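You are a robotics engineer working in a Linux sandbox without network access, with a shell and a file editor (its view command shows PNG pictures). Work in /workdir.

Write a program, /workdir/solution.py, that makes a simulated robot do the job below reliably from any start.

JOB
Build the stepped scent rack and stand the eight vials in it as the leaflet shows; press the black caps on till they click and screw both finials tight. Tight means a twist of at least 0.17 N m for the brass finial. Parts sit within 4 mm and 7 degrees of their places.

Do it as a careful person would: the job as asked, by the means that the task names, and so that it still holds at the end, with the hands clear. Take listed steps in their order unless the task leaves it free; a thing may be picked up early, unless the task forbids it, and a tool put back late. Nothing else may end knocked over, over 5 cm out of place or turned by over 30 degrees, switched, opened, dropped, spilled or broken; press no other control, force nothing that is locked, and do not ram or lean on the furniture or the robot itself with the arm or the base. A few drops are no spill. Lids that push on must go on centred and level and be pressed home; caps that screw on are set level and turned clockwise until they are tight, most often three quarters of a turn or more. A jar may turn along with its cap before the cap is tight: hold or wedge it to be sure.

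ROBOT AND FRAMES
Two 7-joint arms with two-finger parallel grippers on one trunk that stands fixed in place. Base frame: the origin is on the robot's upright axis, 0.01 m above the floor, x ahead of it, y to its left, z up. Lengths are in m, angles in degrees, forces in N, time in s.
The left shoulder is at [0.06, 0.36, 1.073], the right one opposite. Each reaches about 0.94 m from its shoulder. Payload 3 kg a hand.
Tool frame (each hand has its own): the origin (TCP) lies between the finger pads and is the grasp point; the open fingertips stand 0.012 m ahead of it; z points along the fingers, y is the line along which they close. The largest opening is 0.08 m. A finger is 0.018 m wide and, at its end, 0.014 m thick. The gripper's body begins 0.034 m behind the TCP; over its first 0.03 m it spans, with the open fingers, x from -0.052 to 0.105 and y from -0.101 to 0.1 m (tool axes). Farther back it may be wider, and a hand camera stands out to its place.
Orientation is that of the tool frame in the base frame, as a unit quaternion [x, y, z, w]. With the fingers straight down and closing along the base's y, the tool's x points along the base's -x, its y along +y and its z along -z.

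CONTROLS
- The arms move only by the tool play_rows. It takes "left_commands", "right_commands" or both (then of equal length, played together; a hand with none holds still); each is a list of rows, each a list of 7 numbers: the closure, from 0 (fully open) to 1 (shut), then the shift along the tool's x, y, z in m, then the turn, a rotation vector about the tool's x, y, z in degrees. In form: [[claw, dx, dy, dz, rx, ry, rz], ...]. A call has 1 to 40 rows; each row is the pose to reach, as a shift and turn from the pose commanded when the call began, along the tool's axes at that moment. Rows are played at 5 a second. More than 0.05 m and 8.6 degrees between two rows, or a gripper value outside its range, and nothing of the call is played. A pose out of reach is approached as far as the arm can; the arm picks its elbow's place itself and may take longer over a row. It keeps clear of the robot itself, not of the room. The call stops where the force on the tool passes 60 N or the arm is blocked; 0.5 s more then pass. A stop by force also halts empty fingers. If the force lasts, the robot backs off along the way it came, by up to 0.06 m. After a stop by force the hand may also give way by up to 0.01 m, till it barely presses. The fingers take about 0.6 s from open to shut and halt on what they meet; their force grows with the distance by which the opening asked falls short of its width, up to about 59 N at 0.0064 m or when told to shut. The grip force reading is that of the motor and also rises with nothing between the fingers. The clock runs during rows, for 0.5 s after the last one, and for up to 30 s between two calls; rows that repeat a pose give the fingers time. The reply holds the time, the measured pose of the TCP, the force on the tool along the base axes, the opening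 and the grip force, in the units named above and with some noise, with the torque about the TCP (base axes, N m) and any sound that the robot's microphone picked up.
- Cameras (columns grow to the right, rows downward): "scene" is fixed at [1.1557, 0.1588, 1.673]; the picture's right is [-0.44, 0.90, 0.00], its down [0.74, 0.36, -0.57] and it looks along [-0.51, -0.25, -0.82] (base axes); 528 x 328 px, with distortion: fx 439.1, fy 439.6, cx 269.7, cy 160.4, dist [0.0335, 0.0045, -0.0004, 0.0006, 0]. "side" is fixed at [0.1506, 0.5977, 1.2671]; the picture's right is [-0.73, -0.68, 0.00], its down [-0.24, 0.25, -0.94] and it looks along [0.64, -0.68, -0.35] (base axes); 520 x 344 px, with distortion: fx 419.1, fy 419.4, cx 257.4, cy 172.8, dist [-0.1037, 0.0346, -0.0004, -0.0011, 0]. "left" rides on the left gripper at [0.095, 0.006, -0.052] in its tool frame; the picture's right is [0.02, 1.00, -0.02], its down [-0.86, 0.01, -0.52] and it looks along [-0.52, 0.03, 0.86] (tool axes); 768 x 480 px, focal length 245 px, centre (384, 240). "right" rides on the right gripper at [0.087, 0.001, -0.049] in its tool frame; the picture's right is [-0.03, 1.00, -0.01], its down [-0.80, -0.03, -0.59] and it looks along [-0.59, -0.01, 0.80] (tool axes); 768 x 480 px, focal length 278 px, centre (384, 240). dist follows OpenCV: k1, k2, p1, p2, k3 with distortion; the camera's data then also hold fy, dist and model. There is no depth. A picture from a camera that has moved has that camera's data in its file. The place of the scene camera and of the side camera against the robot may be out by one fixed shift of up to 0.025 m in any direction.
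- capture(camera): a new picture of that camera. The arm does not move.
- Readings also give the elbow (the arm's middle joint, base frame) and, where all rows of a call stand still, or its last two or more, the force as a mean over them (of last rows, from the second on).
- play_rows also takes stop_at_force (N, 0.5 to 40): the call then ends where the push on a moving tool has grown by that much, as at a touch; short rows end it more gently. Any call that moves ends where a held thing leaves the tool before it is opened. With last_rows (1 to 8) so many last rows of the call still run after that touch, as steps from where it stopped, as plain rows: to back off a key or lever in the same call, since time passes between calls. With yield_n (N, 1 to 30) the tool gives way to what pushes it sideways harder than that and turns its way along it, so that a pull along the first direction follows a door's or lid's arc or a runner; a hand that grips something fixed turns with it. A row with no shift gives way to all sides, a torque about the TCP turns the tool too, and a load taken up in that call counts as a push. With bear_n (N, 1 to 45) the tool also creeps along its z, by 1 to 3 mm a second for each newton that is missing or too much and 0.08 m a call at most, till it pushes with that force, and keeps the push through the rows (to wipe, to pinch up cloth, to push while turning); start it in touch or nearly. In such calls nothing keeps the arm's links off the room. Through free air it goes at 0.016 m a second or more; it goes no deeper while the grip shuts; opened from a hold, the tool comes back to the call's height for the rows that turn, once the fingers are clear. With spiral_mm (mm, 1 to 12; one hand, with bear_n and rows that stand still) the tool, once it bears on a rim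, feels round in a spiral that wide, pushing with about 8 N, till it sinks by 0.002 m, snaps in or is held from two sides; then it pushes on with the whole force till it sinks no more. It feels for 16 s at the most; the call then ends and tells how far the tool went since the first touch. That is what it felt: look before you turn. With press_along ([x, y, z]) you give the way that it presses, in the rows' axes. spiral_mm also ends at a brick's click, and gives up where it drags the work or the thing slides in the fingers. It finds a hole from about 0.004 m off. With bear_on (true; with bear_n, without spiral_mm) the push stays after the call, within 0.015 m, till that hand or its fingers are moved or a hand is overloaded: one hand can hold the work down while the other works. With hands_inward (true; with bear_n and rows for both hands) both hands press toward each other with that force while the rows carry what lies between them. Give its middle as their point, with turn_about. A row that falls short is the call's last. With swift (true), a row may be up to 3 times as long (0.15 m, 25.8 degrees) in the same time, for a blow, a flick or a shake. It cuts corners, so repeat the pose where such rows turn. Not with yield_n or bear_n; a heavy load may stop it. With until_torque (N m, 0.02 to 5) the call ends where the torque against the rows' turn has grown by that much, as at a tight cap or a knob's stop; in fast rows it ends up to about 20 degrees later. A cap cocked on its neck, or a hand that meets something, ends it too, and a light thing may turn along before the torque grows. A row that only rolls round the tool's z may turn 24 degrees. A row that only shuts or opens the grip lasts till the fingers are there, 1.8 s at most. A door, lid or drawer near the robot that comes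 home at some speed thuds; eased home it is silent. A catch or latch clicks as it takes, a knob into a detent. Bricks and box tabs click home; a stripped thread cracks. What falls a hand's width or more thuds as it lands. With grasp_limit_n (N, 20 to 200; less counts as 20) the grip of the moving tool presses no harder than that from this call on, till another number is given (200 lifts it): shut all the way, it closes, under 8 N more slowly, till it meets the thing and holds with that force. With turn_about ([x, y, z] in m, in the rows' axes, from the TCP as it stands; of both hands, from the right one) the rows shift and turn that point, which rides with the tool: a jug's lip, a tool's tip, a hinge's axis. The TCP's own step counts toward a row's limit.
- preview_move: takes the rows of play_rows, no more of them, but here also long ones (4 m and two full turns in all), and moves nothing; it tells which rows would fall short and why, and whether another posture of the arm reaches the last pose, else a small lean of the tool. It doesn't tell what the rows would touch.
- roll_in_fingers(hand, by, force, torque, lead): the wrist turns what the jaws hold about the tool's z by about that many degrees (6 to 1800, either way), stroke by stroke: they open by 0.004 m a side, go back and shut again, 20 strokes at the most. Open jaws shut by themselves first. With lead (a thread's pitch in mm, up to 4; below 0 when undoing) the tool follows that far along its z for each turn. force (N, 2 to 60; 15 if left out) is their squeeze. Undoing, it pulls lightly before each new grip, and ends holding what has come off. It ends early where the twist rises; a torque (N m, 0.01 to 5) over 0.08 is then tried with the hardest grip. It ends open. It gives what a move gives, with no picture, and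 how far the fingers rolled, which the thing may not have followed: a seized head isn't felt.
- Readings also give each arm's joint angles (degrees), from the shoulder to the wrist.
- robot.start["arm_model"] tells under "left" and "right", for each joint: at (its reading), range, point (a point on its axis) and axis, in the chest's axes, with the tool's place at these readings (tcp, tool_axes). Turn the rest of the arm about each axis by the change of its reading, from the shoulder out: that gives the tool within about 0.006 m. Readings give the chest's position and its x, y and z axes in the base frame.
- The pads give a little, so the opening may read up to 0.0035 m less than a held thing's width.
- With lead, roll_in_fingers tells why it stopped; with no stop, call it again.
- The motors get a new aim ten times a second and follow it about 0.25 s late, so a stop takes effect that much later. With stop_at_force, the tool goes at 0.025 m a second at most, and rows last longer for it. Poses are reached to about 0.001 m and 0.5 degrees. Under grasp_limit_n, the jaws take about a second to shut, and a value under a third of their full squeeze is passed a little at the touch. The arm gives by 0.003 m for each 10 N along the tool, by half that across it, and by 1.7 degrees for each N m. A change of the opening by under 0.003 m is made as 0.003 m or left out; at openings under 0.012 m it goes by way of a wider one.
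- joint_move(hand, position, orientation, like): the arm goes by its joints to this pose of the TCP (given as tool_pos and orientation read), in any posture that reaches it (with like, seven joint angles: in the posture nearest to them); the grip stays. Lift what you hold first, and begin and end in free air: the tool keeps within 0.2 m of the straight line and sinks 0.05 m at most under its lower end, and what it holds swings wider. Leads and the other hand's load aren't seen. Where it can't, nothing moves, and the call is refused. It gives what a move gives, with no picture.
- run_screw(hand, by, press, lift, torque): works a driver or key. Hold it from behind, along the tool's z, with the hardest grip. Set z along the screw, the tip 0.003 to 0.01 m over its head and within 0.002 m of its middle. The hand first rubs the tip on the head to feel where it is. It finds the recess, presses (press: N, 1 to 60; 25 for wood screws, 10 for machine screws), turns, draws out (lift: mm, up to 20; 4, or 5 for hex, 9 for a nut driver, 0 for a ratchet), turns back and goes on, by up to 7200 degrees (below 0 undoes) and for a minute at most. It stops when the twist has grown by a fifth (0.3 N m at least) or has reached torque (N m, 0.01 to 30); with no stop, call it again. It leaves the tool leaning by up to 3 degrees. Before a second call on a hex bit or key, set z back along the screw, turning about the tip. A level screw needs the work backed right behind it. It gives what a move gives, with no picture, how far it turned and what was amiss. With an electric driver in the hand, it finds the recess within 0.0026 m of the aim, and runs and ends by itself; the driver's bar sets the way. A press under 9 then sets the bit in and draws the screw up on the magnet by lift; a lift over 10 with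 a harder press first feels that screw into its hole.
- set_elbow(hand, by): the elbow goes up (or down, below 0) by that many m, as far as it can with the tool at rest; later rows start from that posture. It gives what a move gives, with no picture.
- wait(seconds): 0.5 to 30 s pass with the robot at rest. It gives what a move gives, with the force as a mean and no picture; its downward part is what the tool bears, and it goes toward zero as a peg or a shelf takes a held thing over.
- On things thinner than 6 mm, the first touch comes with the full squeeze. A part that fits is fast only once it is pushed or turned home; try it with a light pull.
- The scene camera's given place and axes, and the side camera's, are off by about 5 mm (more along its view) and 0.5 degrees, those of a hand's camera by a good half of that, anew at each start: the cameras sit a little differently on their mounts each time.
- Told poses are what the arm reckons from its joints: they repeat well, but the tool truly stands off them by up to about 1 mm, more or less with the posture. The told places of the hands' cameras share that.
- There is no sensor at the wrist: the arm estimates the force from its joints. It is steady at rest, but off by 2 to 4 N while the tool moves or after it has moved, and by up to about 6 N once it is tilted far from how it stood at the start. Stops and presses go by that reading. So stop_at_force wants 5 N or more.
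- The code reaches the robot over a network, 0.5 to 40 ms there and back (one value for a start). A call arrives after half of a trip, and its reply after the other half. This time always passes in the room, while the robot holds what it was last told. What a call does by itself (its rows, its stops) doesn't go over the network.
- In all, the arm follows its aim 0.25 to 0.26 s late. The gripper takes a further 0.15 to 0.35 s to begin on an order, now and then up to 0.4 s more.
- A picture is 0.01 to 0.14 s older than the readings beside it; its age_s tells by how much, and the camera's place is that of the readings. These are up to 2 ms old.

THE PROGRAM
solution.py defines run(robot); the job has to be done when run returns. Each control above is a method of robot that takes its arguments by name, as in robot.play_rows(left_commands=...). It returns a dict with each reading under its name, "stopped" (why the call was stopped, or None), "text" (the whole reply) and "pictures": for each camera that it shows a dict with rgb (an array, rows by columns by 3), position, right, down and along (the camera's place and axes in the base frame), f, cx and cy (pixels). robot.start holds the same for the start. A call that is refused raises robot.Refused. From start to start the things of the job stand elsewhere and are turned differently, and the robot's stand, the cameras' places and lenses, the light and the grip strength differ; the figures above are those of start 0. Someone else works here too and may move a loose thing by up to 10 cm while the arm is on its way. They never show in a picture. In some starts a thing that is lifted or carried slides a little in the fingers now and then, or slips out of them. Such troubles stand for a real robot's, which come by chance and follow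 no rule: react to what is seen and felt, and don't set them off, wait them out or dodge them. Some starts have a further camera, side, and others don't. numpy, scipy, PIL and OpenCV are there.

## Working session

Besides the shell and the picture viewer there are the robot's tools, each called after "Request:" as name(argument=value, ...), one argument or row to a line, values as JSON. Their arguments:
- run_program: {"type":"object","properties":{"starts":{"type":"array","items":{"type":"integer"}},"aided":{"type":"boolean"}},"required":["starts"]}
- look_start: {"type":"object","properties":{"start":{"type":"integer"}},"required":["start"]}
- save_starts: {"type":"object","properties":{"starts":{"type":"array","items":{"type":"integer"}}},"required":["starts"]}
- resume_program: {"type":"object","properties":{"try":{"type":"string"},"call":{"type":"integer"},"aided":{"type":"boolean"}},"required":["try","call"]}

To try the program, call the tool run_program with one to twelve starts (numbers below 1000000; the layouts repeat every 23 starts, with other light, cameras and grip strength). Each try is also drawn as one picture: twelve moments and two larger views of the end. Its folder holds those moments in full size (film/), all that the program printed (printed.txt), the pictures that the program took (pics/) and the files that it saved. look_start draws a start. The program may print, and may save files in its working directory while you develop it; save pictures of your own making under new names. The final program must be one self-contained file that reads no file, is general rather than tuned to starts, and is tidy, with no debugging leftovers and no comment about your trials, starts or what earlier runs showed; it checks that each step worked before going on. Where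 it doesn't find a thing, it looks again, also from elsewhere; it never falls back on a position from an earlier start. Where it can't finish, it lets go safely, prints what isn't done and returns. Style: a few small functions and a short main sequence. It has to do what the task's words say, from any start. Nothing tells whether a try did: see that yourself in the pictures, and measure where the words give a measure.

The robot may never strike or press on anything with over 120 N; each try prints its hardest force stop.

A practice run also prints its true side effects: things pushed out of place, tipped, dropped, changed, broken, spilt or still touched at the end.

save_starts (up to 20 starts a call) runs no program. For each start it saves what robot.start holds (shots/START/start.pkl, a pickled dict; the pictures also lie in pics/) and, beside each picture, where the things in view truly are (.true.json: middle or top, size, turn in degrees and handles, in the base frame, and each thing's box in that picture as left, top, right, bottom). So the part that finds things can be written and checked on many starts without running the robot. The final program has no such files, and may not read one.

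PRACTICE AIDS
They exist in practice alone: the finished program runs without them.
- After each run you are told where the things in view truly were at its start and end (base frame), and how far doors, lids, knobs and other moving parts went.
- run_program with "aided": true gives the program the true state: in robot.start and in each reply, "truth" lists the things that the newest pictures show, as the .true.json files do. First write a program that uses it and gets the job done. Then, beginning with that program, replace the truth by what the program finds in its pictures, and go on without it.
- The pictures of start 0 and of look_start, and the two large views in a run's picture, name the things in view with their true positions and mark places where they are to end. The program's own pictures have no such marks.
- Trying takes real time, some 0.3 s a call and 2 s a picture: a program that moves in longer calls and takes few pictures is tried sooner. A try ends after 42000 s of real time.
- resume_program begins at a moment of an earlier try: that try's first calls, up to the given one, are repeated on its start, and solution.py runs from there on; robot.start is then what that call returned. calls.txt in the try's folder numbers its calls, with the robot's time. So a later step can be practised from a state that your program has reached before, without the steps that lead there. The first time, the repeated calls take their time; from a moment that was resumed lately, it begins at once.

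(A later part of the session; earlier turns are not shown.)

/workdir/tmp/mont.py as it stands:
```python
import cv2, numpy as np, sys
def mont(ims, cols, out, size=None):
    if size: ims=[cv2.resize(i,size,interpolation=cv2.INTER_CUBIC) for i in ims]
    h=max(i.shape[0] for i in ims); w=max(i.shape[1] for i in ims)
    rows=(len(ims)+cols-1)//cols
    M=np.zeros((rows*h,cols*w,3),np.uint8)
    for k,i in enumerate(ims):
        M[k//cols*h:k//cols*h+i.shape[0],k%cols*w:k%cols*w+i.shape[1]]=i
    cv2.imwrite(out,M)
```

View /workdir/tmp/m1.png

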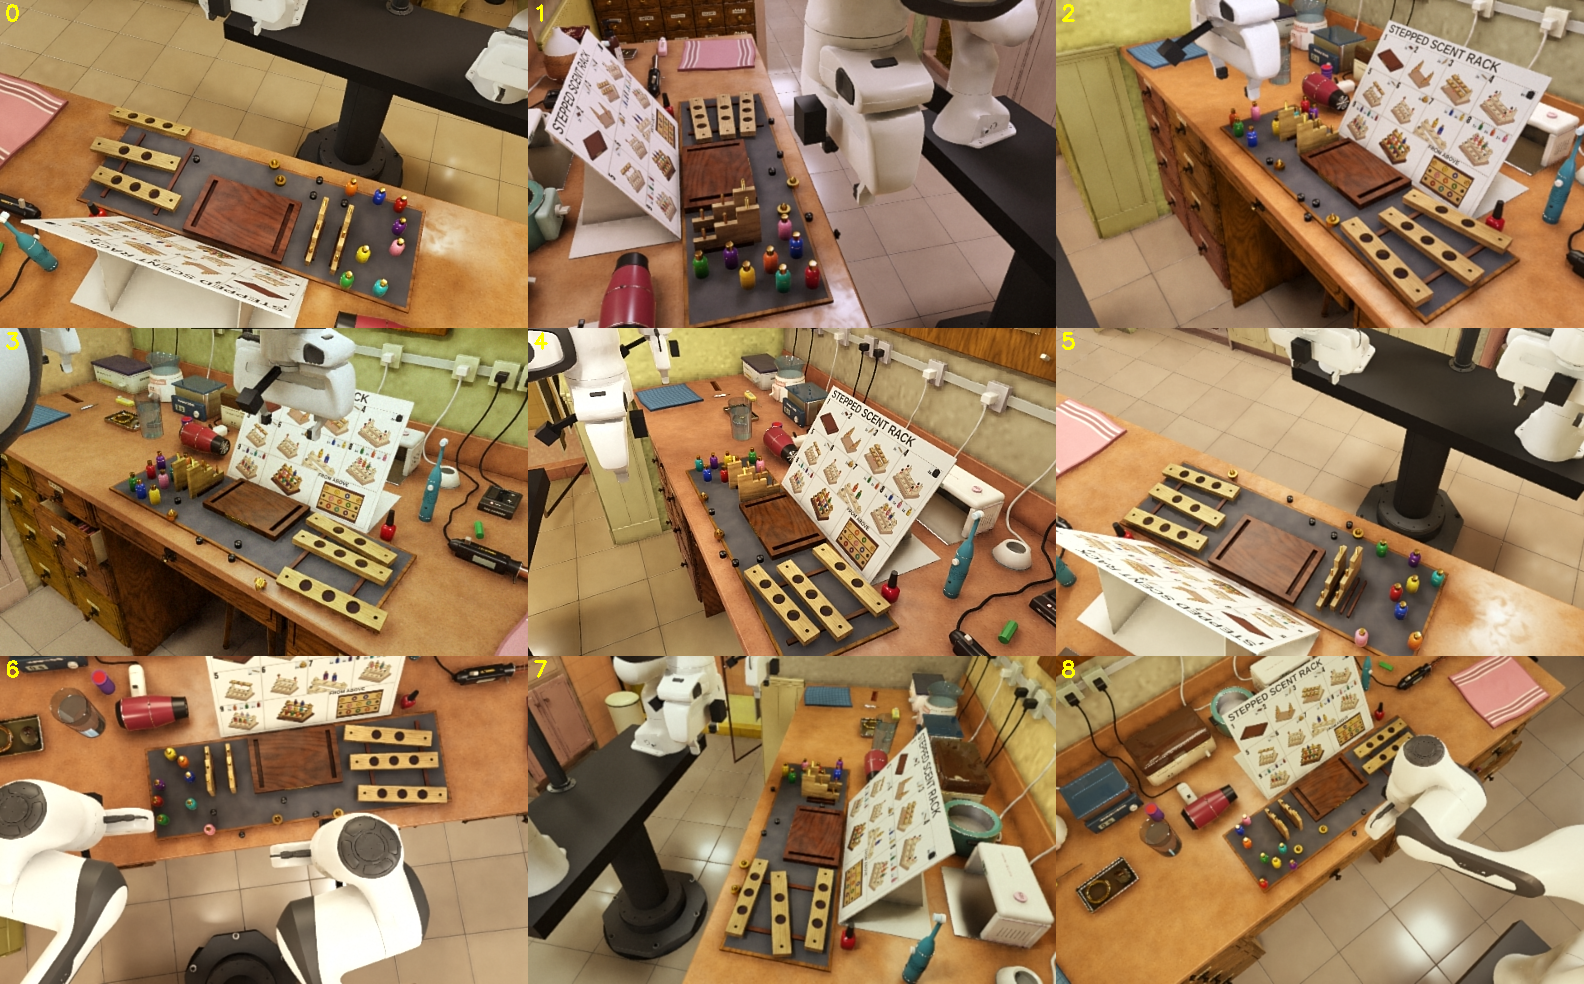

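View /workdir/tmp/m2.png

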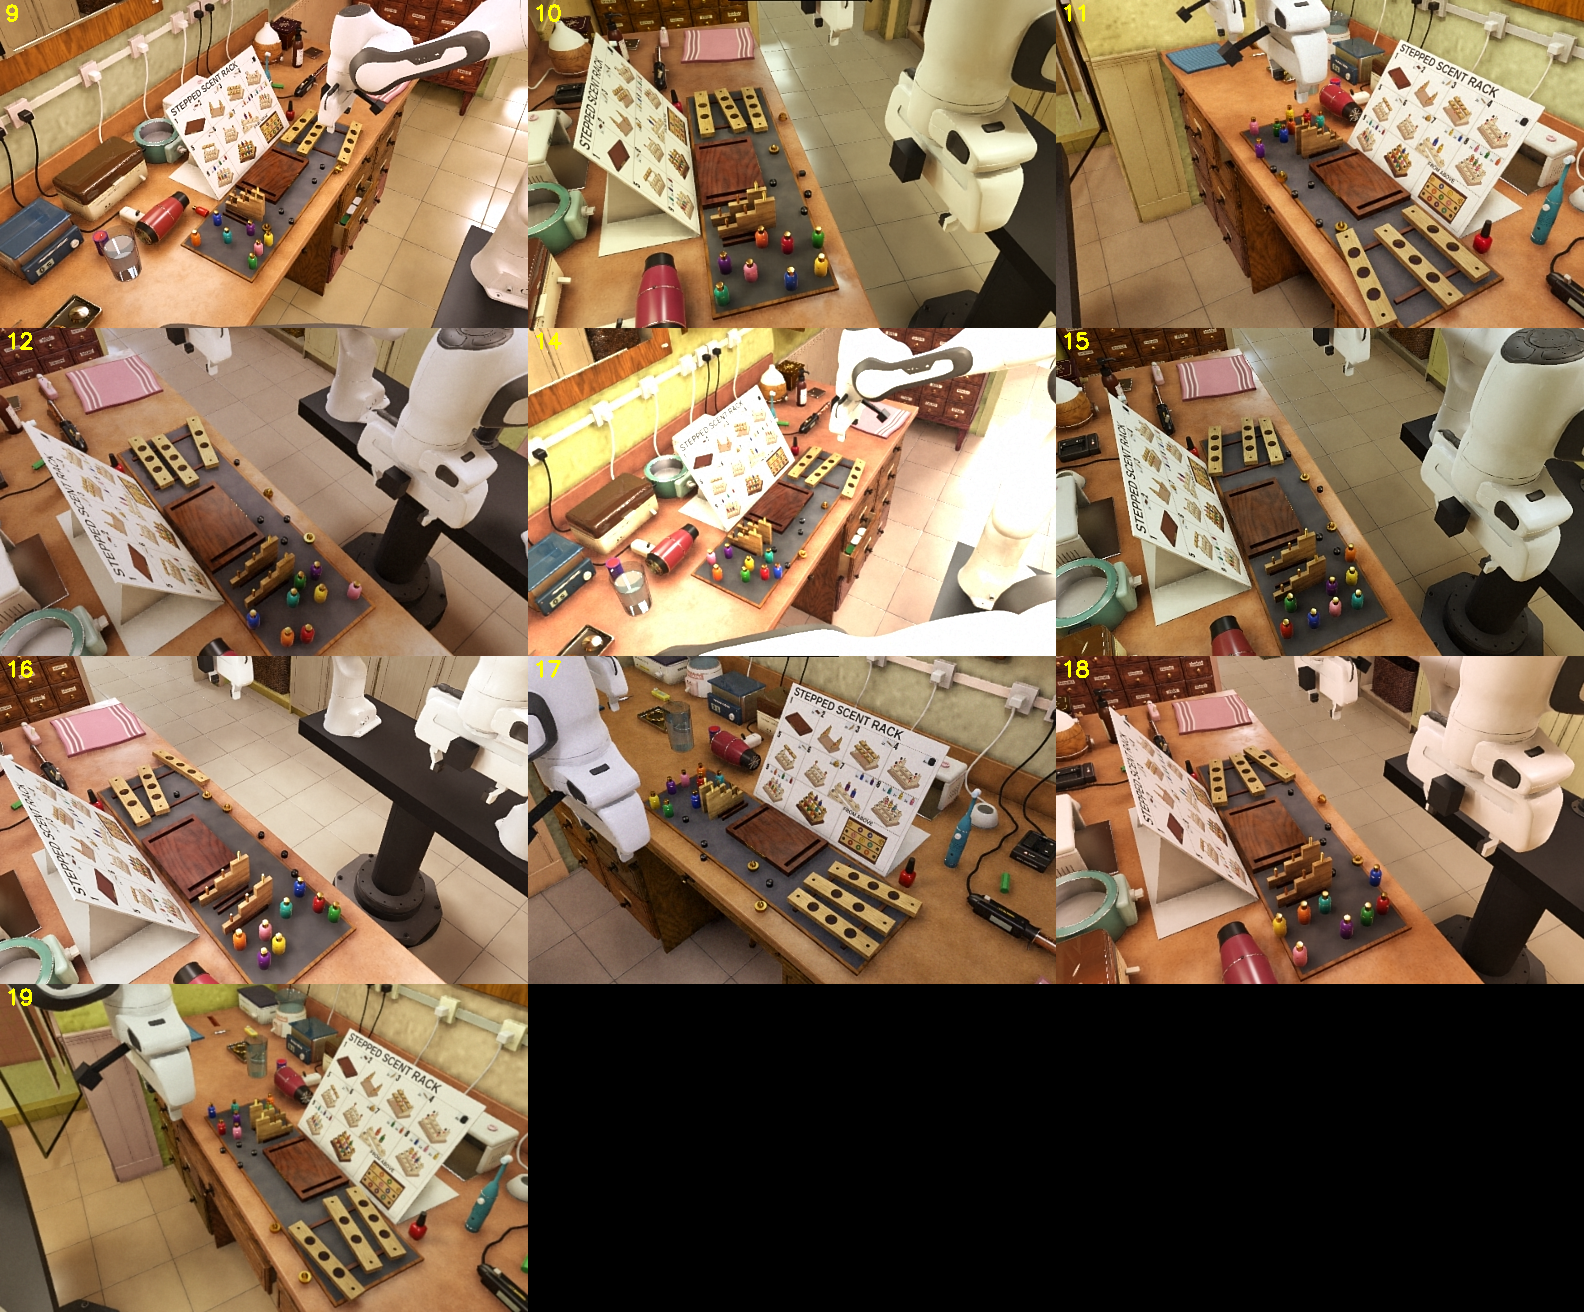

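View /workdir/tmp/r0.png

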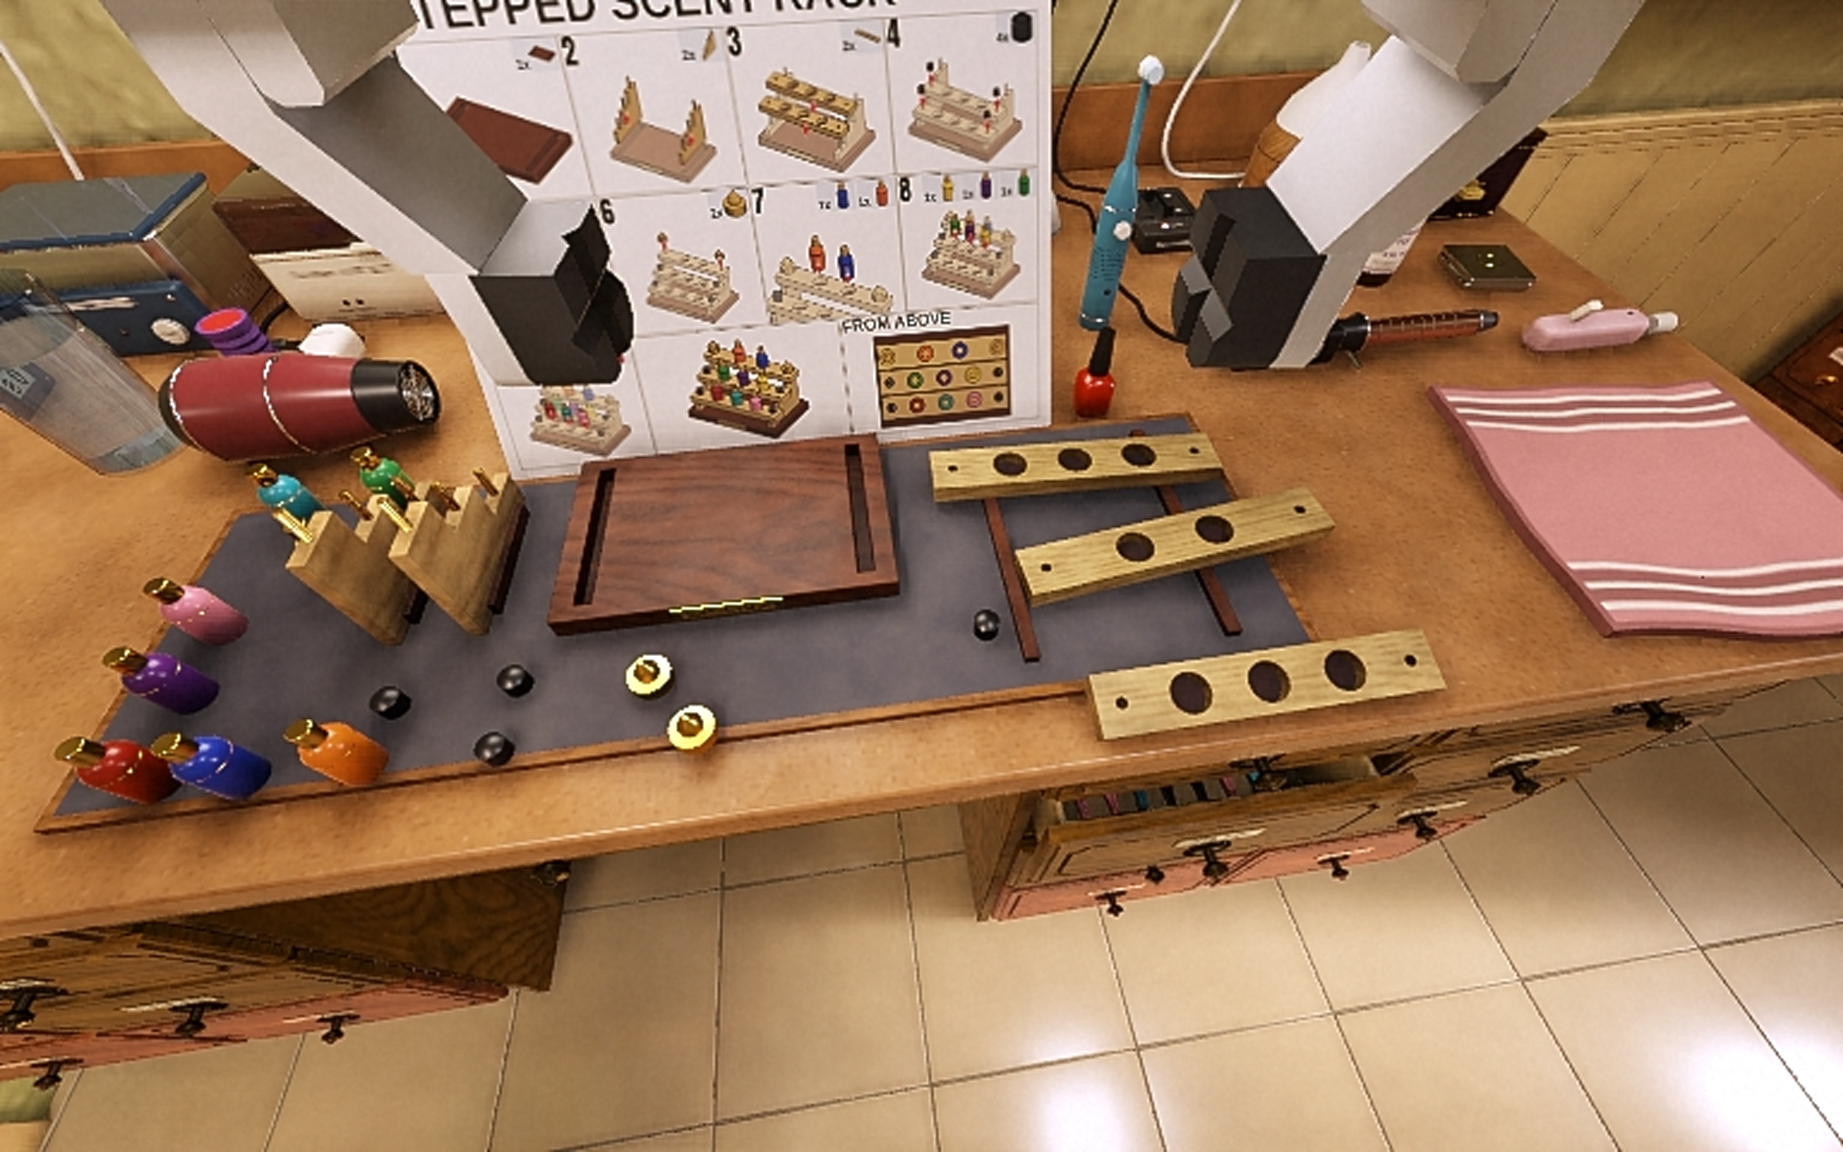

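```bash
cd /workdir; python3 -c "
import json,pickle,glob,collections
import numpy as np
for s in [s for s in range(20) if s!=13]:
    T={}
    for f in glob.glob(f'shots/{s}/pics/*.true.json'):
        for t in json.load(open(f))['things']:
            T[(t['name'],tuple(t['centre']))]=t
    st=pickle.load(open(f'shots/{s}/start.pkl','rb'))
    print('==',s,collections.Counter(k[0].split()[-1] for k in T).most_common(), st['left_tool_pos'],st['right_tool_pos'], st['pictures']['left']['f'],st['pictures']['right']['f'])
    for k,t in sorted(T.items()):
        if 'side' in k[0] or 'rail' in k[0]: print('  ',k[0][:7],t['centre'],t['size'],t['yaw'],t['tilt'],t['foot_top_z'])
    print('   v',[ (t['size'],t['foot_top_z']) for k,t in T.items() if 'vial' in k[0]][0], 'c',[ (t['size'],t['foot_top_z']) for k,t in T.items() if 'cap' in k[0]][0])
" | cut -c1-170
```

```text
== 0 [('vial', 8), ('rail', 3), ('cap', 3), ('side', 2)] [0.5122, 0.3321, 1.1036] [0.572, -0.2048, 1.1325] 245.1 277.5
   stepped [0.77, 0.129, 0.871] [0.01, 0.119, 0.106] 96.0 0 [0.818, 0.924]
   stepped [0.776, 0.078, 0.871] [0.01, 0.119, 0.106] 96.0 0 [0.818, 0.924]
   three w [0.665, -0.41, 0.822] [0.208, 0.037, 0.014] -83.0 16 [0.81, 0.834]
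   three w [0.84, -0.324, 0.832] [0.208, 0.037, 0.014] 94.0 0 [0.825, 0.839]
   two wel [0.765, -0.379, 0.831] [0.208, 0.037, 0.014] 101.0 3 [0.818, 0.844]
   v ([0.024, 0.024, 0.051], [0.818, 0.87]) c ([0.016, 0.016, 0.015], [0.818, 0.833])
== 1 [('vial', 8), ('rail', 3), ('cap', 3), ('side', 2)] [0.6554, 0.1786, 1.1404] [0.4325, -0.3095, 1.0886] 246.8 235.6
   stepped [0.761, -0.104, 0.874] [0.01, 0.118, 0.106] 85.0 0 [0.821, 0.927]
   stepped [0.765, -0.053, 0.874] [0.01, 0.118, 0.106] 85.0 0 [0.821, 0.927]
   three w [0.63, -0.488, 0.835] [0.207, 0.036, 0.014] 78.0 0 [0.828, 0.842]
   three w [0.751, -0.495, 0.835] [0.207, 0.036, 0.014] 88.0 0 [0.828, 0.842]
   two wel [0.686, -0.493, 0.835] [0.207, 0.036, 0.014] 83.0 0 [0.828, 0.842]
   v ([0.024, 0.024, 0.051], [0.821, 0.873]) c ([0.016, 0.016, 0.015], [0.814, 0.828])
== 2 [('vial', 8), ('rail', 3), ('cap', 3), ('side', 2)] [0.6147, 0.122, 1.1769] [0.4516, -0.2655, 1.1284] 227.4 241.9
   stepped [0.721, -0.133, 0.886] [0.01, 0.118, 0.105] 88.0 0 [0.833, 0.939]
   stepped [0.726, -0.055, 0.886] [0.01, 0.118, 0.105] 86.0 0 [0.833, 0.939]
   three w [0.574, -0.493, 0.847] [0.207, 0.036, 0.014] 82.0 0 [0.84, 0.854]
   three w [0.661, -0.517, 0.847] [0.207, 0.036, 0.014] 90.0 0 [0.84, 0.854]
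   two wel [0.751, -0.506, 0.847] [0.207, 0.036, 0.014] 98.0 0 [0.84, 0.854]
   v ([0.024, 0.024, 0.051], [0.833, 0.884]) c ([0.016, 0.016, 0.015], [0.833, 0.848])
== 3 [('vial', 8), ('rail', 3), ('cap', 3), ('side', 2)] [0.5896, 0.3571, 1.1402] [0.6205, -0.2809, 1.1564] 256.8 275.8
   stepped [0.747, 0.059, 0.889] [0.01, 0.119, 0.106] 91.0 0 [0.836, 0.942]
   stepped [0.747, 0.111, 0.889] [0.01, 0.119, 0.106] 91.0 0 [0.836, 0.942]
   three w [0.611, -0.389, 0.846] [0.208, 0.037, 0.014] 94.0 17 [0.832, 0.86]
   three w [0.718, -0.348, 0.85] [0.208, 0.037, 0.014] 91.0 0 [0.843, 0.857]
   two wel [0.779, -0.335, 0.85] [0.208, 0.037, 0.014] 84.0 0 [0.843, 0.857]
   v ([0.024, 0.024, 0.052], [0.836, 0.888]) c ([0.016, 0.016, 0.015], [0.828, 0.843])
== 4 [('vial', 8), ('rail', 3), ('cap', 3), ('side', 2)] [0.5984, 0.2948, 1.0837] [0.4837, -0.2184, 1.1012] 276.0 234.6
   stepped [0.766, 0.031, 0.885] [0.01, 0.115, 0.102] 96.0 0 [0.834, 0.937]
   stepped [0.778, -0.038, 0.885] [0.01, 0.115, 0.102] 94.0 0 [0.834, 0.937]
   three w [0.71, -0.401, 0.848] [0.201, 0.035, 0.013] 107.0 0 [0.841, 0.854]
   three w [0.773, -0.41, 0.848] [0.201, 0.035, 0.013] 103.0 0 [0.841, 0.854]
   two wel [0.864, -0.387, 0.848] [0.201, 0.035, 0.013] 103.0 0 [0.841, 0.854]
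   v ([0.023, 0.023, 0.05], [0.834, 0.884]) c ([0.015, 0.015, 0.014], [0.827, 0.841])
== 5 [('vial', 8), ('rail', 3), ('cap', 3), ('side', 2)] [0.4943, 0.3402, 1.1526] [0.5585, -0.094, 1.0994] 278.7 232.1
   stepped [0.819, 0.163, 0.886] [0.009, 0.112, 0.099] 95.0 0 [0.837, 0.936]
   stepped [0.835, 0.139, 0.886] [0.009, 0.112, 0.099] 97.0 0 [0.837, 0.936]
   three w [0.787, -0.269, 0.85] [0.195, 0.034, 0.013] 101.0 0 [0.843, 0.856]
   three w [0.929, -0.231, 0.85] [0.195, 0.034, 0.013] -80.0 0 [0.843, 0.856]
   two wel [0.857, -0.243, 0.85] [0.195, 0.034, 0.013] -85.0 0 [0.843, 0.856]
   v ([0.022, 0.022, 0.048], [0.837, 0.885]) c ([0.015, 0.015, 0.014], [0.829, 0.843])
== 6 [('vial', 8), ('rail', 3), ('cap', 3), ('side', 2)] [0.5976, 0.1643, 1.0707] [0.5194, -0.2323, 1.0947] 272.4 225.9
   stepped [0.737, -0.014, 0.881] [0.01, 0.116, 0.104] 93.0 0 [0.829, 0.933]
   stepped [0.739, -0.064, 0.881] [0.01, 0.116, 0.104] 93.0 0 [0.829, 0.933]
   three w [0.642, -0.462, 0.842] [0.204, 0.036, 0.014] 84.0 0 [0.836, 0.849]
   three w [0.723, -0.452, 0.842] [0.204, 0.036, 0.014] 87.0 0 [0.836, 0.849]
   two wel [0.785, -0.445, 0.842] [0.204, 0.036, 0.014] 80.0 0 [0.836, 0.849]
   v ([0.023, 0.023, 0.05], [0.829, 0.879]) c ([0.016, 0.016, 0.015], [0.829, 0.843])
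== 7 [('vial', 8), ('rail', 3), ('cap', 3), ('side', 2)] [0.5244, 0.2346, 1.0725] [0.5109, -0.1627, 1.1087] 240.9 229.5
   stepped [0.754, 0.044, 0.875] [0.01, 0.115, 0.103] 91.0 0 [0.823, 0.926]
   stepped [0.756, 0.096, 0.875] [0.01, 0.115, 0.103] 94.0 0 [0.823, 0.926]
   three w [0.656, -0.356, 0.837] [0.201, 0.035, 0.013] 90.0 0 [0.83, 0.843]
   three w [0.817, -0.349, 0.837] [0.201, 0.035, 0.013] 91.0 0 [0.83, 0.843]
   two wel [0.734, -0.378, 0.837] [0.201, 0.035, 0.013] 106.0 0 [0.83, 0.843]
   v ([0.023, 0.023, 0.05], [0.823, 0.873]) c ([0.015, 0.015, 0.014], [0.823, 0.838])
== 8 [('vial', 8), ('rail', 3), ('cap', 3), ('side', 2)] [0.4221, 0.5722, 1.1405] [0.5516, -0.3163, 1.1002] 232.6 237.3
   stepped [0.818, -0.184, 0.869] [0.009, 0.111, 0.099] 87.0 0 [0.82, 0.919]
   stepped [0.821, -0.136, 0.869] [0.009, 0.111, 0.099] 87.0 0 [0.82, 0.919]
   three w [0.692, -0.565, 0.833] [0.194, 0.034, 0.013] 102.0 0 [0.826, 0.839]
   three w [0.83, -0.565, 0.833] [0.194, 0.034, 0.013] 87.0 0 [0.826, 0.839]
   two wel [0.773, -0.547, 0.833] [0.194, 0.034, 0.013] 88.0 0 [0.826, 0.839]
   v ([0.022, 0.022, 0.048], [0.82, 0.868]) c ([0.015, 0.015, 0.014], [0.812, 0.826])
== 9 [('vial', 8), ('rail', 3), ('cap', 3), ('side', 2)] [0.4131, 0.5869, 1.1264] [0.5534, -0.3258, 1.0893] 262.2 268.6
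   stepped [0.711, -0.101, 0.886] [0.01, 0.115, 0.102] 95.0 0 [0.835, 0.937]
   stepped [0.72, -0.127, 0.886] [0.01, 0.115, 0.102] 90.0 0 [0.835, 0.937]
   three w [0.587, -0.539, 0.845] [0.201, 0.035, 0.013] -79.0 17 [0.827, 0.862]
   three w [0.702, -0.502, 0.848] [0.201, 0.035, 0.013] -85.0 0 [0.841, 0.855]
   two wel [0.768, -0.525, 0.848] [0.201, 0.035, 0.013] 91.0 0 [0.841, 0.855]
   v ([0.023, 0.023, 0.05], [0.824, 0.852]) c ([0.015, 0.015, 0.014], [0.835, 0.849])
== 10 [('vial', 8), ('rail', 3), ('cap', 3), ('side', 2)] [0.5363, 0.155, 1.1236] [0.4751, -0.3712, 1.1029] 263.5 238.5
   stepped [0.73, -0.103, 0.875] [0.01, 0.116, 0.104] 88.0 0 [0.823, 0.926]
   stepped [0.739, -0.135, 0.875] [0.01, 0.116, 0.104] 87.0 0 [0.823, 0.926]
   three w [0.621, -0.518, 0.836] [0.204, 0.036, 0.014] 88.0 0 [0.829, 0.843]
   three w [0.686, -0.531, 0.836] [0.204, 0.036, 0.014] -85.0 0 [0.829, 0.843]
   two wel [0.755, -0.534, 0.836] [0.204, 0.036, 0.014] -93.0 0 [0.829, 0.843]
   v ([0.023, 0.023, 0.05], [0.823, 0.873]) c ([0.016, 0.016, 0.015], [0.815, 0.829])
== 11 [('vial', 8), ('rail', 3), ('cap', 3), ('side', 2)] [0.6329, 0.1819, 1.0921] [0.6067, -0.2688, 1.1552] 225.1 230.0
   stepped [0.783, -0.019, 0.881] [0.01, 0.119, 0.106] 91.0 0 [0.828, 0.934]
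   stepped [0.789, -0.044, 0.881] [0.01, 0.119, 0.106] 93.0 0 [0.828, 0.934]
   three w [0.662, -0.449, 0.838] [0.209, 0.037, 0.014] 80.0 14 [0.82, 0.856]
   three w [0.76, -0.471, 0.842] [0.209, 0.037, 0.014] 93.0 0 [0.835, 0.849]
   two wel [0.844, -0.449, 0.842] [0.209, 0.037, 0.014] -87.0 0 [0.835, 0.849]
   v ([0.024, 0.024, 0.052], [0.828, 0.88]) c ([0.016, 0.016, 0.015], [0.828, 0.843])
== 12 [('vial', 8), ('rail', 3), ('cap', 3), ('side', 2)] [0.4924, 0.1567, 1.0731] [0.6081, -0.2963, 1.1488] 246.5 234.0
   stepped [0.693, 0.068, 0.879] [0.01, 0.117, 0.105] 92.0 0 [0.827, 0.931]
   stepped [0.695, 0.017, 0.879] [0.01, 0.117, 0.105] 92.0 0 [0.827, 0.931]
   three w [0.684, -0.375, 0.84] [0.205, 0.036, 0.014] 90.0 0 [0.834, 0.847]
   three w [0.738, -0.406, 0.84] [0.205, 0.036, 0.014] 90.0 0 [0.834, 0.847]
   two wel [0.59, -0.397, 0.84] [0.205, 0.036, 0.014] 76.0 0 [0.834, 0.847]
   v ([0.023, 0.023, 0.051], [0.827, 0.877]) c ([0.016, 0.016, 0.015], [0.827, 0.841])
== 14 [('vial', 8), ('rail', 3), ('cap', 3), ('side', 2)] [0.4145, 0.585, 1.0673] [0.5304, -0.3892, 1.1092] 270.0 274.3
   stepped [0.694, -0.127, 0.873] [0.01, 0.115, 0.102] 90.0 0 [0.822, 0.924]
   stepped [0.695, -0.078, 0.873] [0.01, 0.115, 0.102] 90.0 0 [0.822, 0.924]
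   three w [0.542, -0.526, 0.829] [0.201, 0.035, 0.013] 98.0 16 [0.814, 0.844]
   three w [0.649, -0.514, 0.835] [0.201, 0.035, 0.013] 84.0 0 [0.828, 0.842]
   two wel [0.726, -0.52, 0.835] [0.201, 0.035, 0.013] -90.0 0 [0.828, 0.842]
   v ([0.023, 0.023, 0.05], [0.822, 0.871]) c ([0.015, 0.015, 0.014], [0.822, 0.836])
== 15 [('vial', 8), ('rail', 3), ('cap', 3), ('side', 2)] [0.5543, 0.1815, 1.1304] [0.5088, -0.3114, 1.1471] 279.0 247.4
   stepped [0.735, -0.066, 0.886] [0.009, 0.114, 0.102] 90.0 0 [0.835, 0.937]
   stepped [0.741, 0.0, 0.886] [0.009, 0.114, 0.102] 93.0 0 [0.835, 0.937]
   three w [0.692, -0.499, 0.849] [0.199, 0.035, 0.013] 76.0 0 [0.842, 0.855]
   three w [0.79, -0.495, 0.849] [0.199, 0.035, 0.013] -104.0 0 [0.842, 0.855]
   two wel [0.637, -0.473, 0.849] [0.199, 0.035, 0.013] 81.0 0 [0.842, 0.855]
   v ([0.023, 0.023, 0.049], [0.835, 0.885]) c ([0.015, 0.015, 0.014], [0.835, 0.85])
== 16 [('vial', 8), ('rail', 3), ('cap', 3), ('side', 2)] [0.4875, 0.3174, 1.1232] [0.6181, -0.2164, 1.1075] 280.1 232.5
   stepped [0.815, 0.175, 0.877] [0.01, 0.117, 0.105] 95.0 0 [0.825, 0.929]
   stepped [0.823, 0.097, 0.877] [0.01, 0.117, 0.105] 90.0 0 [0.825, 0.929]
   three w [0.713, -0.351, 0.833] [0.205, 0.036, 0.014] 105.0 16 [0.817, 0.849]
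   three w [0.819, -0.298, 0.838] [0.205, 0.036, 0.014] 82.0 0 [0.832, 0.845]
   two wel [0.886, -0.29, 0.838] [0.205, 0.036, 0.014] 90.0 0 [0.832, 0.845]
   v ([0.023, 0.023, 0.051], [0.825, 0.876]) c ([0.016, 0.016, 0.015], [0.825, 0.839])
== 17 [('vial', 8), ('rail', 3), ('cap', 3), ('side', 2)] [0.6656, 0.1186, 1.0736] [0.417, -0.329, 1.1033] 234.6 250.9
   stepped [0.787, -0.133, 0.869] [0.009, 0.113, 0.1] 93.0 0 [0.819, 0.919]
   stepped [0.792, -0.103, 0.869] [0.009, 0.113, 0.1] 89.0 0 [0.819, 0.919]
   three w [0.689, -0.548, 0.832] [0.197, 0.035, 0.013] 90.0 0 [0.825, 0.839]
   three w [0.815, -0.558, 0.832] [0.197, 0.035, 0.013] -82.0 0 [0.825, 0.839]
   two wel [0.747, -0.543, 0.832] [0.197, 0.035, 0.013] -87.0 0 [0.825, 0.839]
   v ([0.023, 0.023, 0.049], [0.819, 0.868]) c ([0.015, 0.015, 0.014], [0.819, 0.833])
== 18 [('vial', 8), ('rail', 3), ('cap', 3), ('side', 2)] [0.5626, 0.145, 1.1157] [0.5132, -0.3023, 1.0953] 281.4 280.7
   stepped [0.698, -0.102, 0.884] [0.01, 0.117, 0.104] 88.0 0 [0.831, 0.936]
   stepped [0.7, -0.051, 0.884] [0.01, 0.117, 0.104] 88.0 0 [0.831, 0.936]
   three w [0.647, -0.5, 0.845] [0.205, 0.036, 0.014] 88.0 0 [0.838, 0.852]
   three w [0.729, -0.502, 0.845] [0.205, 0.036, 0.014] 75.0 0 [0.838, 0.852]
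   two wel [0.572, -0.519, 0.845] [0.205, 0.036, 0.014] -78.0 0 [0.838, 0.852]
   v ([0.023, 0.023, 0.051], [0.831, 0.882]) c ([0.016, 0.016, 0.015], [0.831, 0.846])
== 19 [('vial', 8), ('rail', 3), ('cap', 3), ('side', 2)] [0.6191, 0.1332, 1.1526] [0.4629, -0.3781, 1.1821] 245.5 281.4
   stepped [0.796, -0.203, 0.887] [0.009, 0.112, 0.1] 84.0 0 [0.837, 0.937]
   stepped [0.814, -0.14, 0.887] [0.009, 0.112, 0.1] 83.0 0 [0.837, 0.937]
   three w [0.648, -0.595, 0.85] [0.196, 0.034, 0.013] 90.0 0 [0.843, 0.856]
   three w [0.799, -0.58, 0.85] [0.196, 0.034, 0.013] 74.0 0 [0.843, 0.856]
   two wel [0.736, -0.575, 0.85] [0.196, 0.034, 0.013] -104.0 0 [0.843, 0.856]
   v ([0.022, 0.022, 0.048], [0.837, 0.885]) c ([0.015, 0.015, 0.014], [0.829, 0.843])
```

```bash
cd /workdir; python3 -c "
import json,pickle,glob,collections
import numpy as np
for s in [s for s in range(20) if s!=13]:
    T={}
    for f in glob.glob(f'shots/{s}/pics/*.true.json'):
        for t in json.load(open(f))['things']:
            T[(t['name'],tuple(t['centre']))]=t
    V=np.array([t['centre'] for k,t in T.items() if 'vial' in k[0]])
    D=np.linalg.norm(V[:,None,:2]-V[None,:,:2],axis=2)+np.eye(8)
    print(s,'vials x',V[:,0].min(),V[:,0].max(),'y',V[:,1].min(),V[:,1].max(),'mind %.3f'%D.min(), [ (t['centre']) for k,t in T.items() if 'cap' in k[0]])
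    for k,t in sorted(T.items()):
        if ('vial' in k[0] or 'cap' in k[0]) and t['tilt']>0: print('     TILT',k[0],t['centre'],t['tilt'],t['foot_top_z'])
" | cut -c1-170; cd tmp; python3 -c "
from mont import *
ims=[]
for s in [1,3,5,9]:
    i=cv2.imread(f'../shots/{s}/pics/000_right.png')[::-1,::-1].copy()
    cv2.putText(i,str(s),(5,20),0,0.7,(0,255,255),2); ims.append(i)
mont(ims,2,'m1.png',(960,600))
"
```

```text
0 vials x 0.627 0.834 y 0.104 0.234 mind 0.046 [[0.681, 0.034, 0.826], [0.669, 0.103, 0.826], [0.71, -0.249, 0.826]]
1 vials x 0.652 0.82 y -0.042 0.075 mind 0.045 [[0.604, -0.08, 0.821], [0.6, -0.289, 0.829], [0.635, -0.232, 0.829]]
2 vials x 0.601 0.804 y -0.023 0.085 mind 0.050 [[0.569, -0.267, 0.841], [0.582, -0.3, 0.841], [0.593, -0.116, 0.841]]
3 vials x 0.618 0.782 y 0.114 0.235 mind 0.041 [[0.588, -0.074, 0.836], [0.656, 0.071, 0.844], [0.59, -0.168, 0.836]]
4 vials x 0.647 0.816 y 0.069 0.152 mind 0.042 [[0.636, -0.224, 0.834], [0.71, -0.272, 0.841], [0.641, -0.07, 0.841]]
5 vials x 0.692 0.892 y 0.18 0.325 mind 0.036 [[0.684, 0.084, 0.836], [0.731, 0.075, 0.844], [0.701, -0.07, 0.836]]
6 vials x 0.596 0.785 y -0.003 0.115 mind 0.035 [[0.638, -0.014, 0.836], [0.579, -0.077, 0.828], [0.652, -0.185, 0.836]]
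7 vials x 0.619 0.792 y 0.11 0.214 mind 0.040 [[0.768, 0.003, 0.83], [0.599, 0.059, 0.823], [0.654, -0.096, 0.83]]
8 vials x 0.693 0.888 y -0.1 0.004 mind 0.036 [[0.649, -0.342, 0.819], [0.682, -0.354, 0.827], [0.649, -0.414, 0.819]]
9 vials x 0.596 0.823 y -0.054 0.05 mind 0.040 [[0.584, -0.145, 0.842], [0.603, -0.319, 0.842], [0.626, -0.161, 0.842]]
     TILT red essence vial [0.823, -0.044, 0.838] 90 [0.824, 0.852]
10 vials x 0.606 0.806 y -0.061 0.045 mind 0.052 [[0.579, -0.168, 0.822], [0.605, -0.116, 0.83], [0.646, -0.219, 0.83]]
11 vials x 0.637 0.843 y 0.015 0.147 mind 0.038 [[0.697, -0.161, 0.836], [0.654, -0.287, 0.836], [0.642, -0.063, 0.836]]
12 vials x 0.559 0.757 y 0.095 0.185 mind 0.037 [[0.556, -0.052, 0.834], [0.608, -0.086, 0.834], [0.598, -0.007, 0.834]]
14 vials x 0.562 0.748 y -0.07 0.047 mind 0.035 [[0.583, -0.209, 0.829], [0.553, -0.077, 0.829], [0.616, -0.11, 0.829]]
15 vials x 0.612 0.799 y -0.025 0.079 mind 0.046 [[0.609, -0.402, 0.842], [0.631, -0.051, 0.842], [0.651, -0.103, 0.842]]
16 vials x 0.677 0.86 y 0.188 0.273 mind 0.035 [[0.675, 0.144, 0.832], [0.657, 0.082, 0.824], [0.667, 0.001, 0.824]]
17 vials x 0.669 0.84 y -0.069 0.023 mind 0.045 [[0.663, -0.196, 0.826], [0.688, -0.095, 0.826], [0.681, -0.39, 0.826]]
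18 vials x 0.557 0.778 y -0.011 0.069 mind 0.041 [[0.593, -0.164, 0.839], [0.557, -0.203, 0.839], [0.623, -0.073, 0.839]]
19 vials x 0.681 0.869 y -0.143 -0.011 mind 0.035 [[0.646, -0.168, 0.836], [0.652, -0.254, 0.844], [0.691, -0.18, 0.844]]
```

View /workdir/tmp/m1.png

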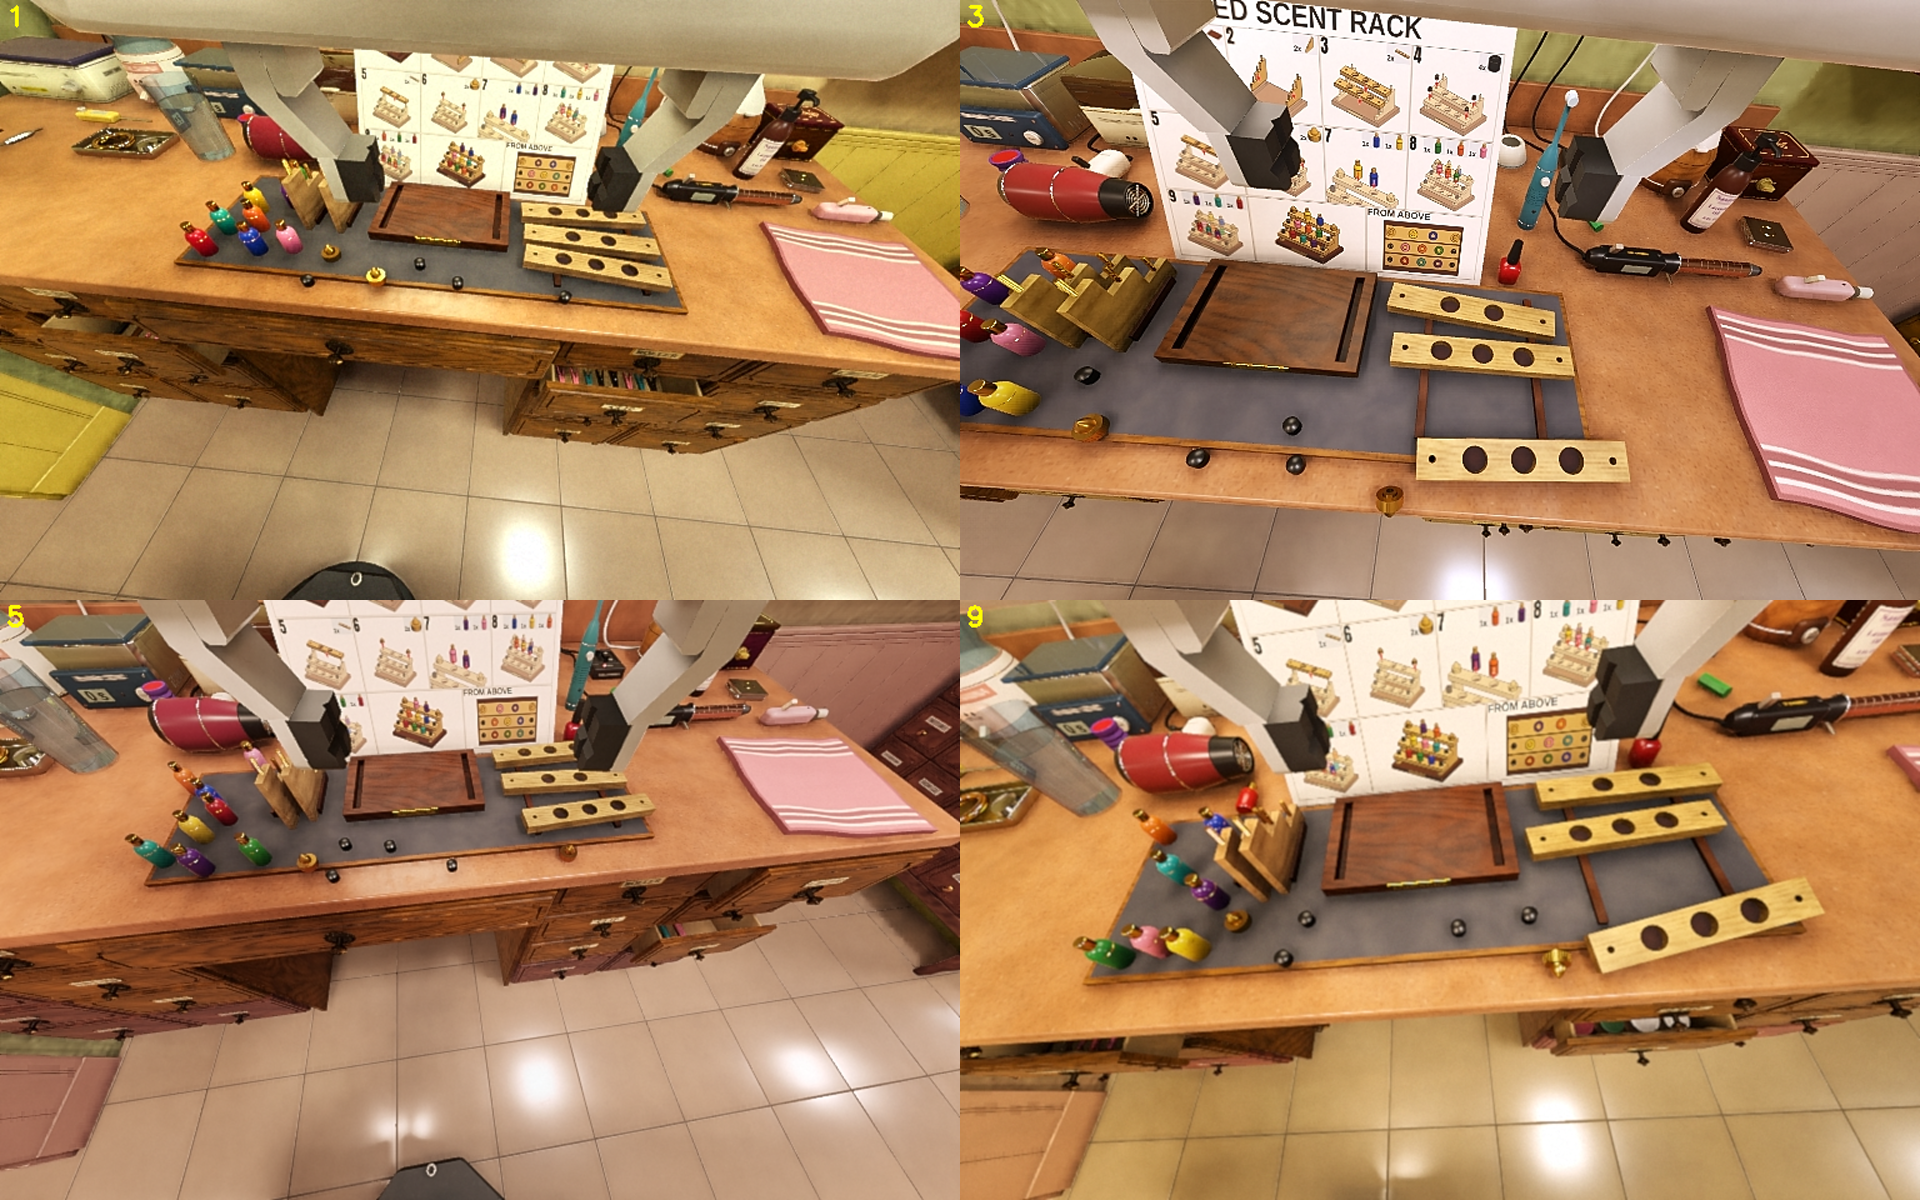

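Request:
save_starts(
  starts=[20,21,22,23,32,36],
)

```text
shots/20: start.pkl, pics/000_scene.true.json, pics/000_right.true.json, pics/000_left.true.json, pics/000_side.true.json
shots/21: start.pkl, pics/000_scene.true.json, pics/000_right.true.json, pics/000_left.true.json, pics/000_side.true.json
shots/22: start.pkl, pics/000_scene.true.json, pics/000_right.true.json, pics/000_left.true.json, pics/000_side.true.json
shots/23: start.pkl, pics/000_scene.true.json, pics/000_right.true.json, pics/000_left.true.json, pics/000_side.true.json
shots/32: start.pkl, pics/000_scene.true.json, pics/000_right.true.json, pics/000_left.true.json, pics/000_side.true.json
shots/36: start.pkl, pics/000_scene.true.json, pics/000_right.true.json, pics/000_left.true.json, pics/000_side.true.json
```

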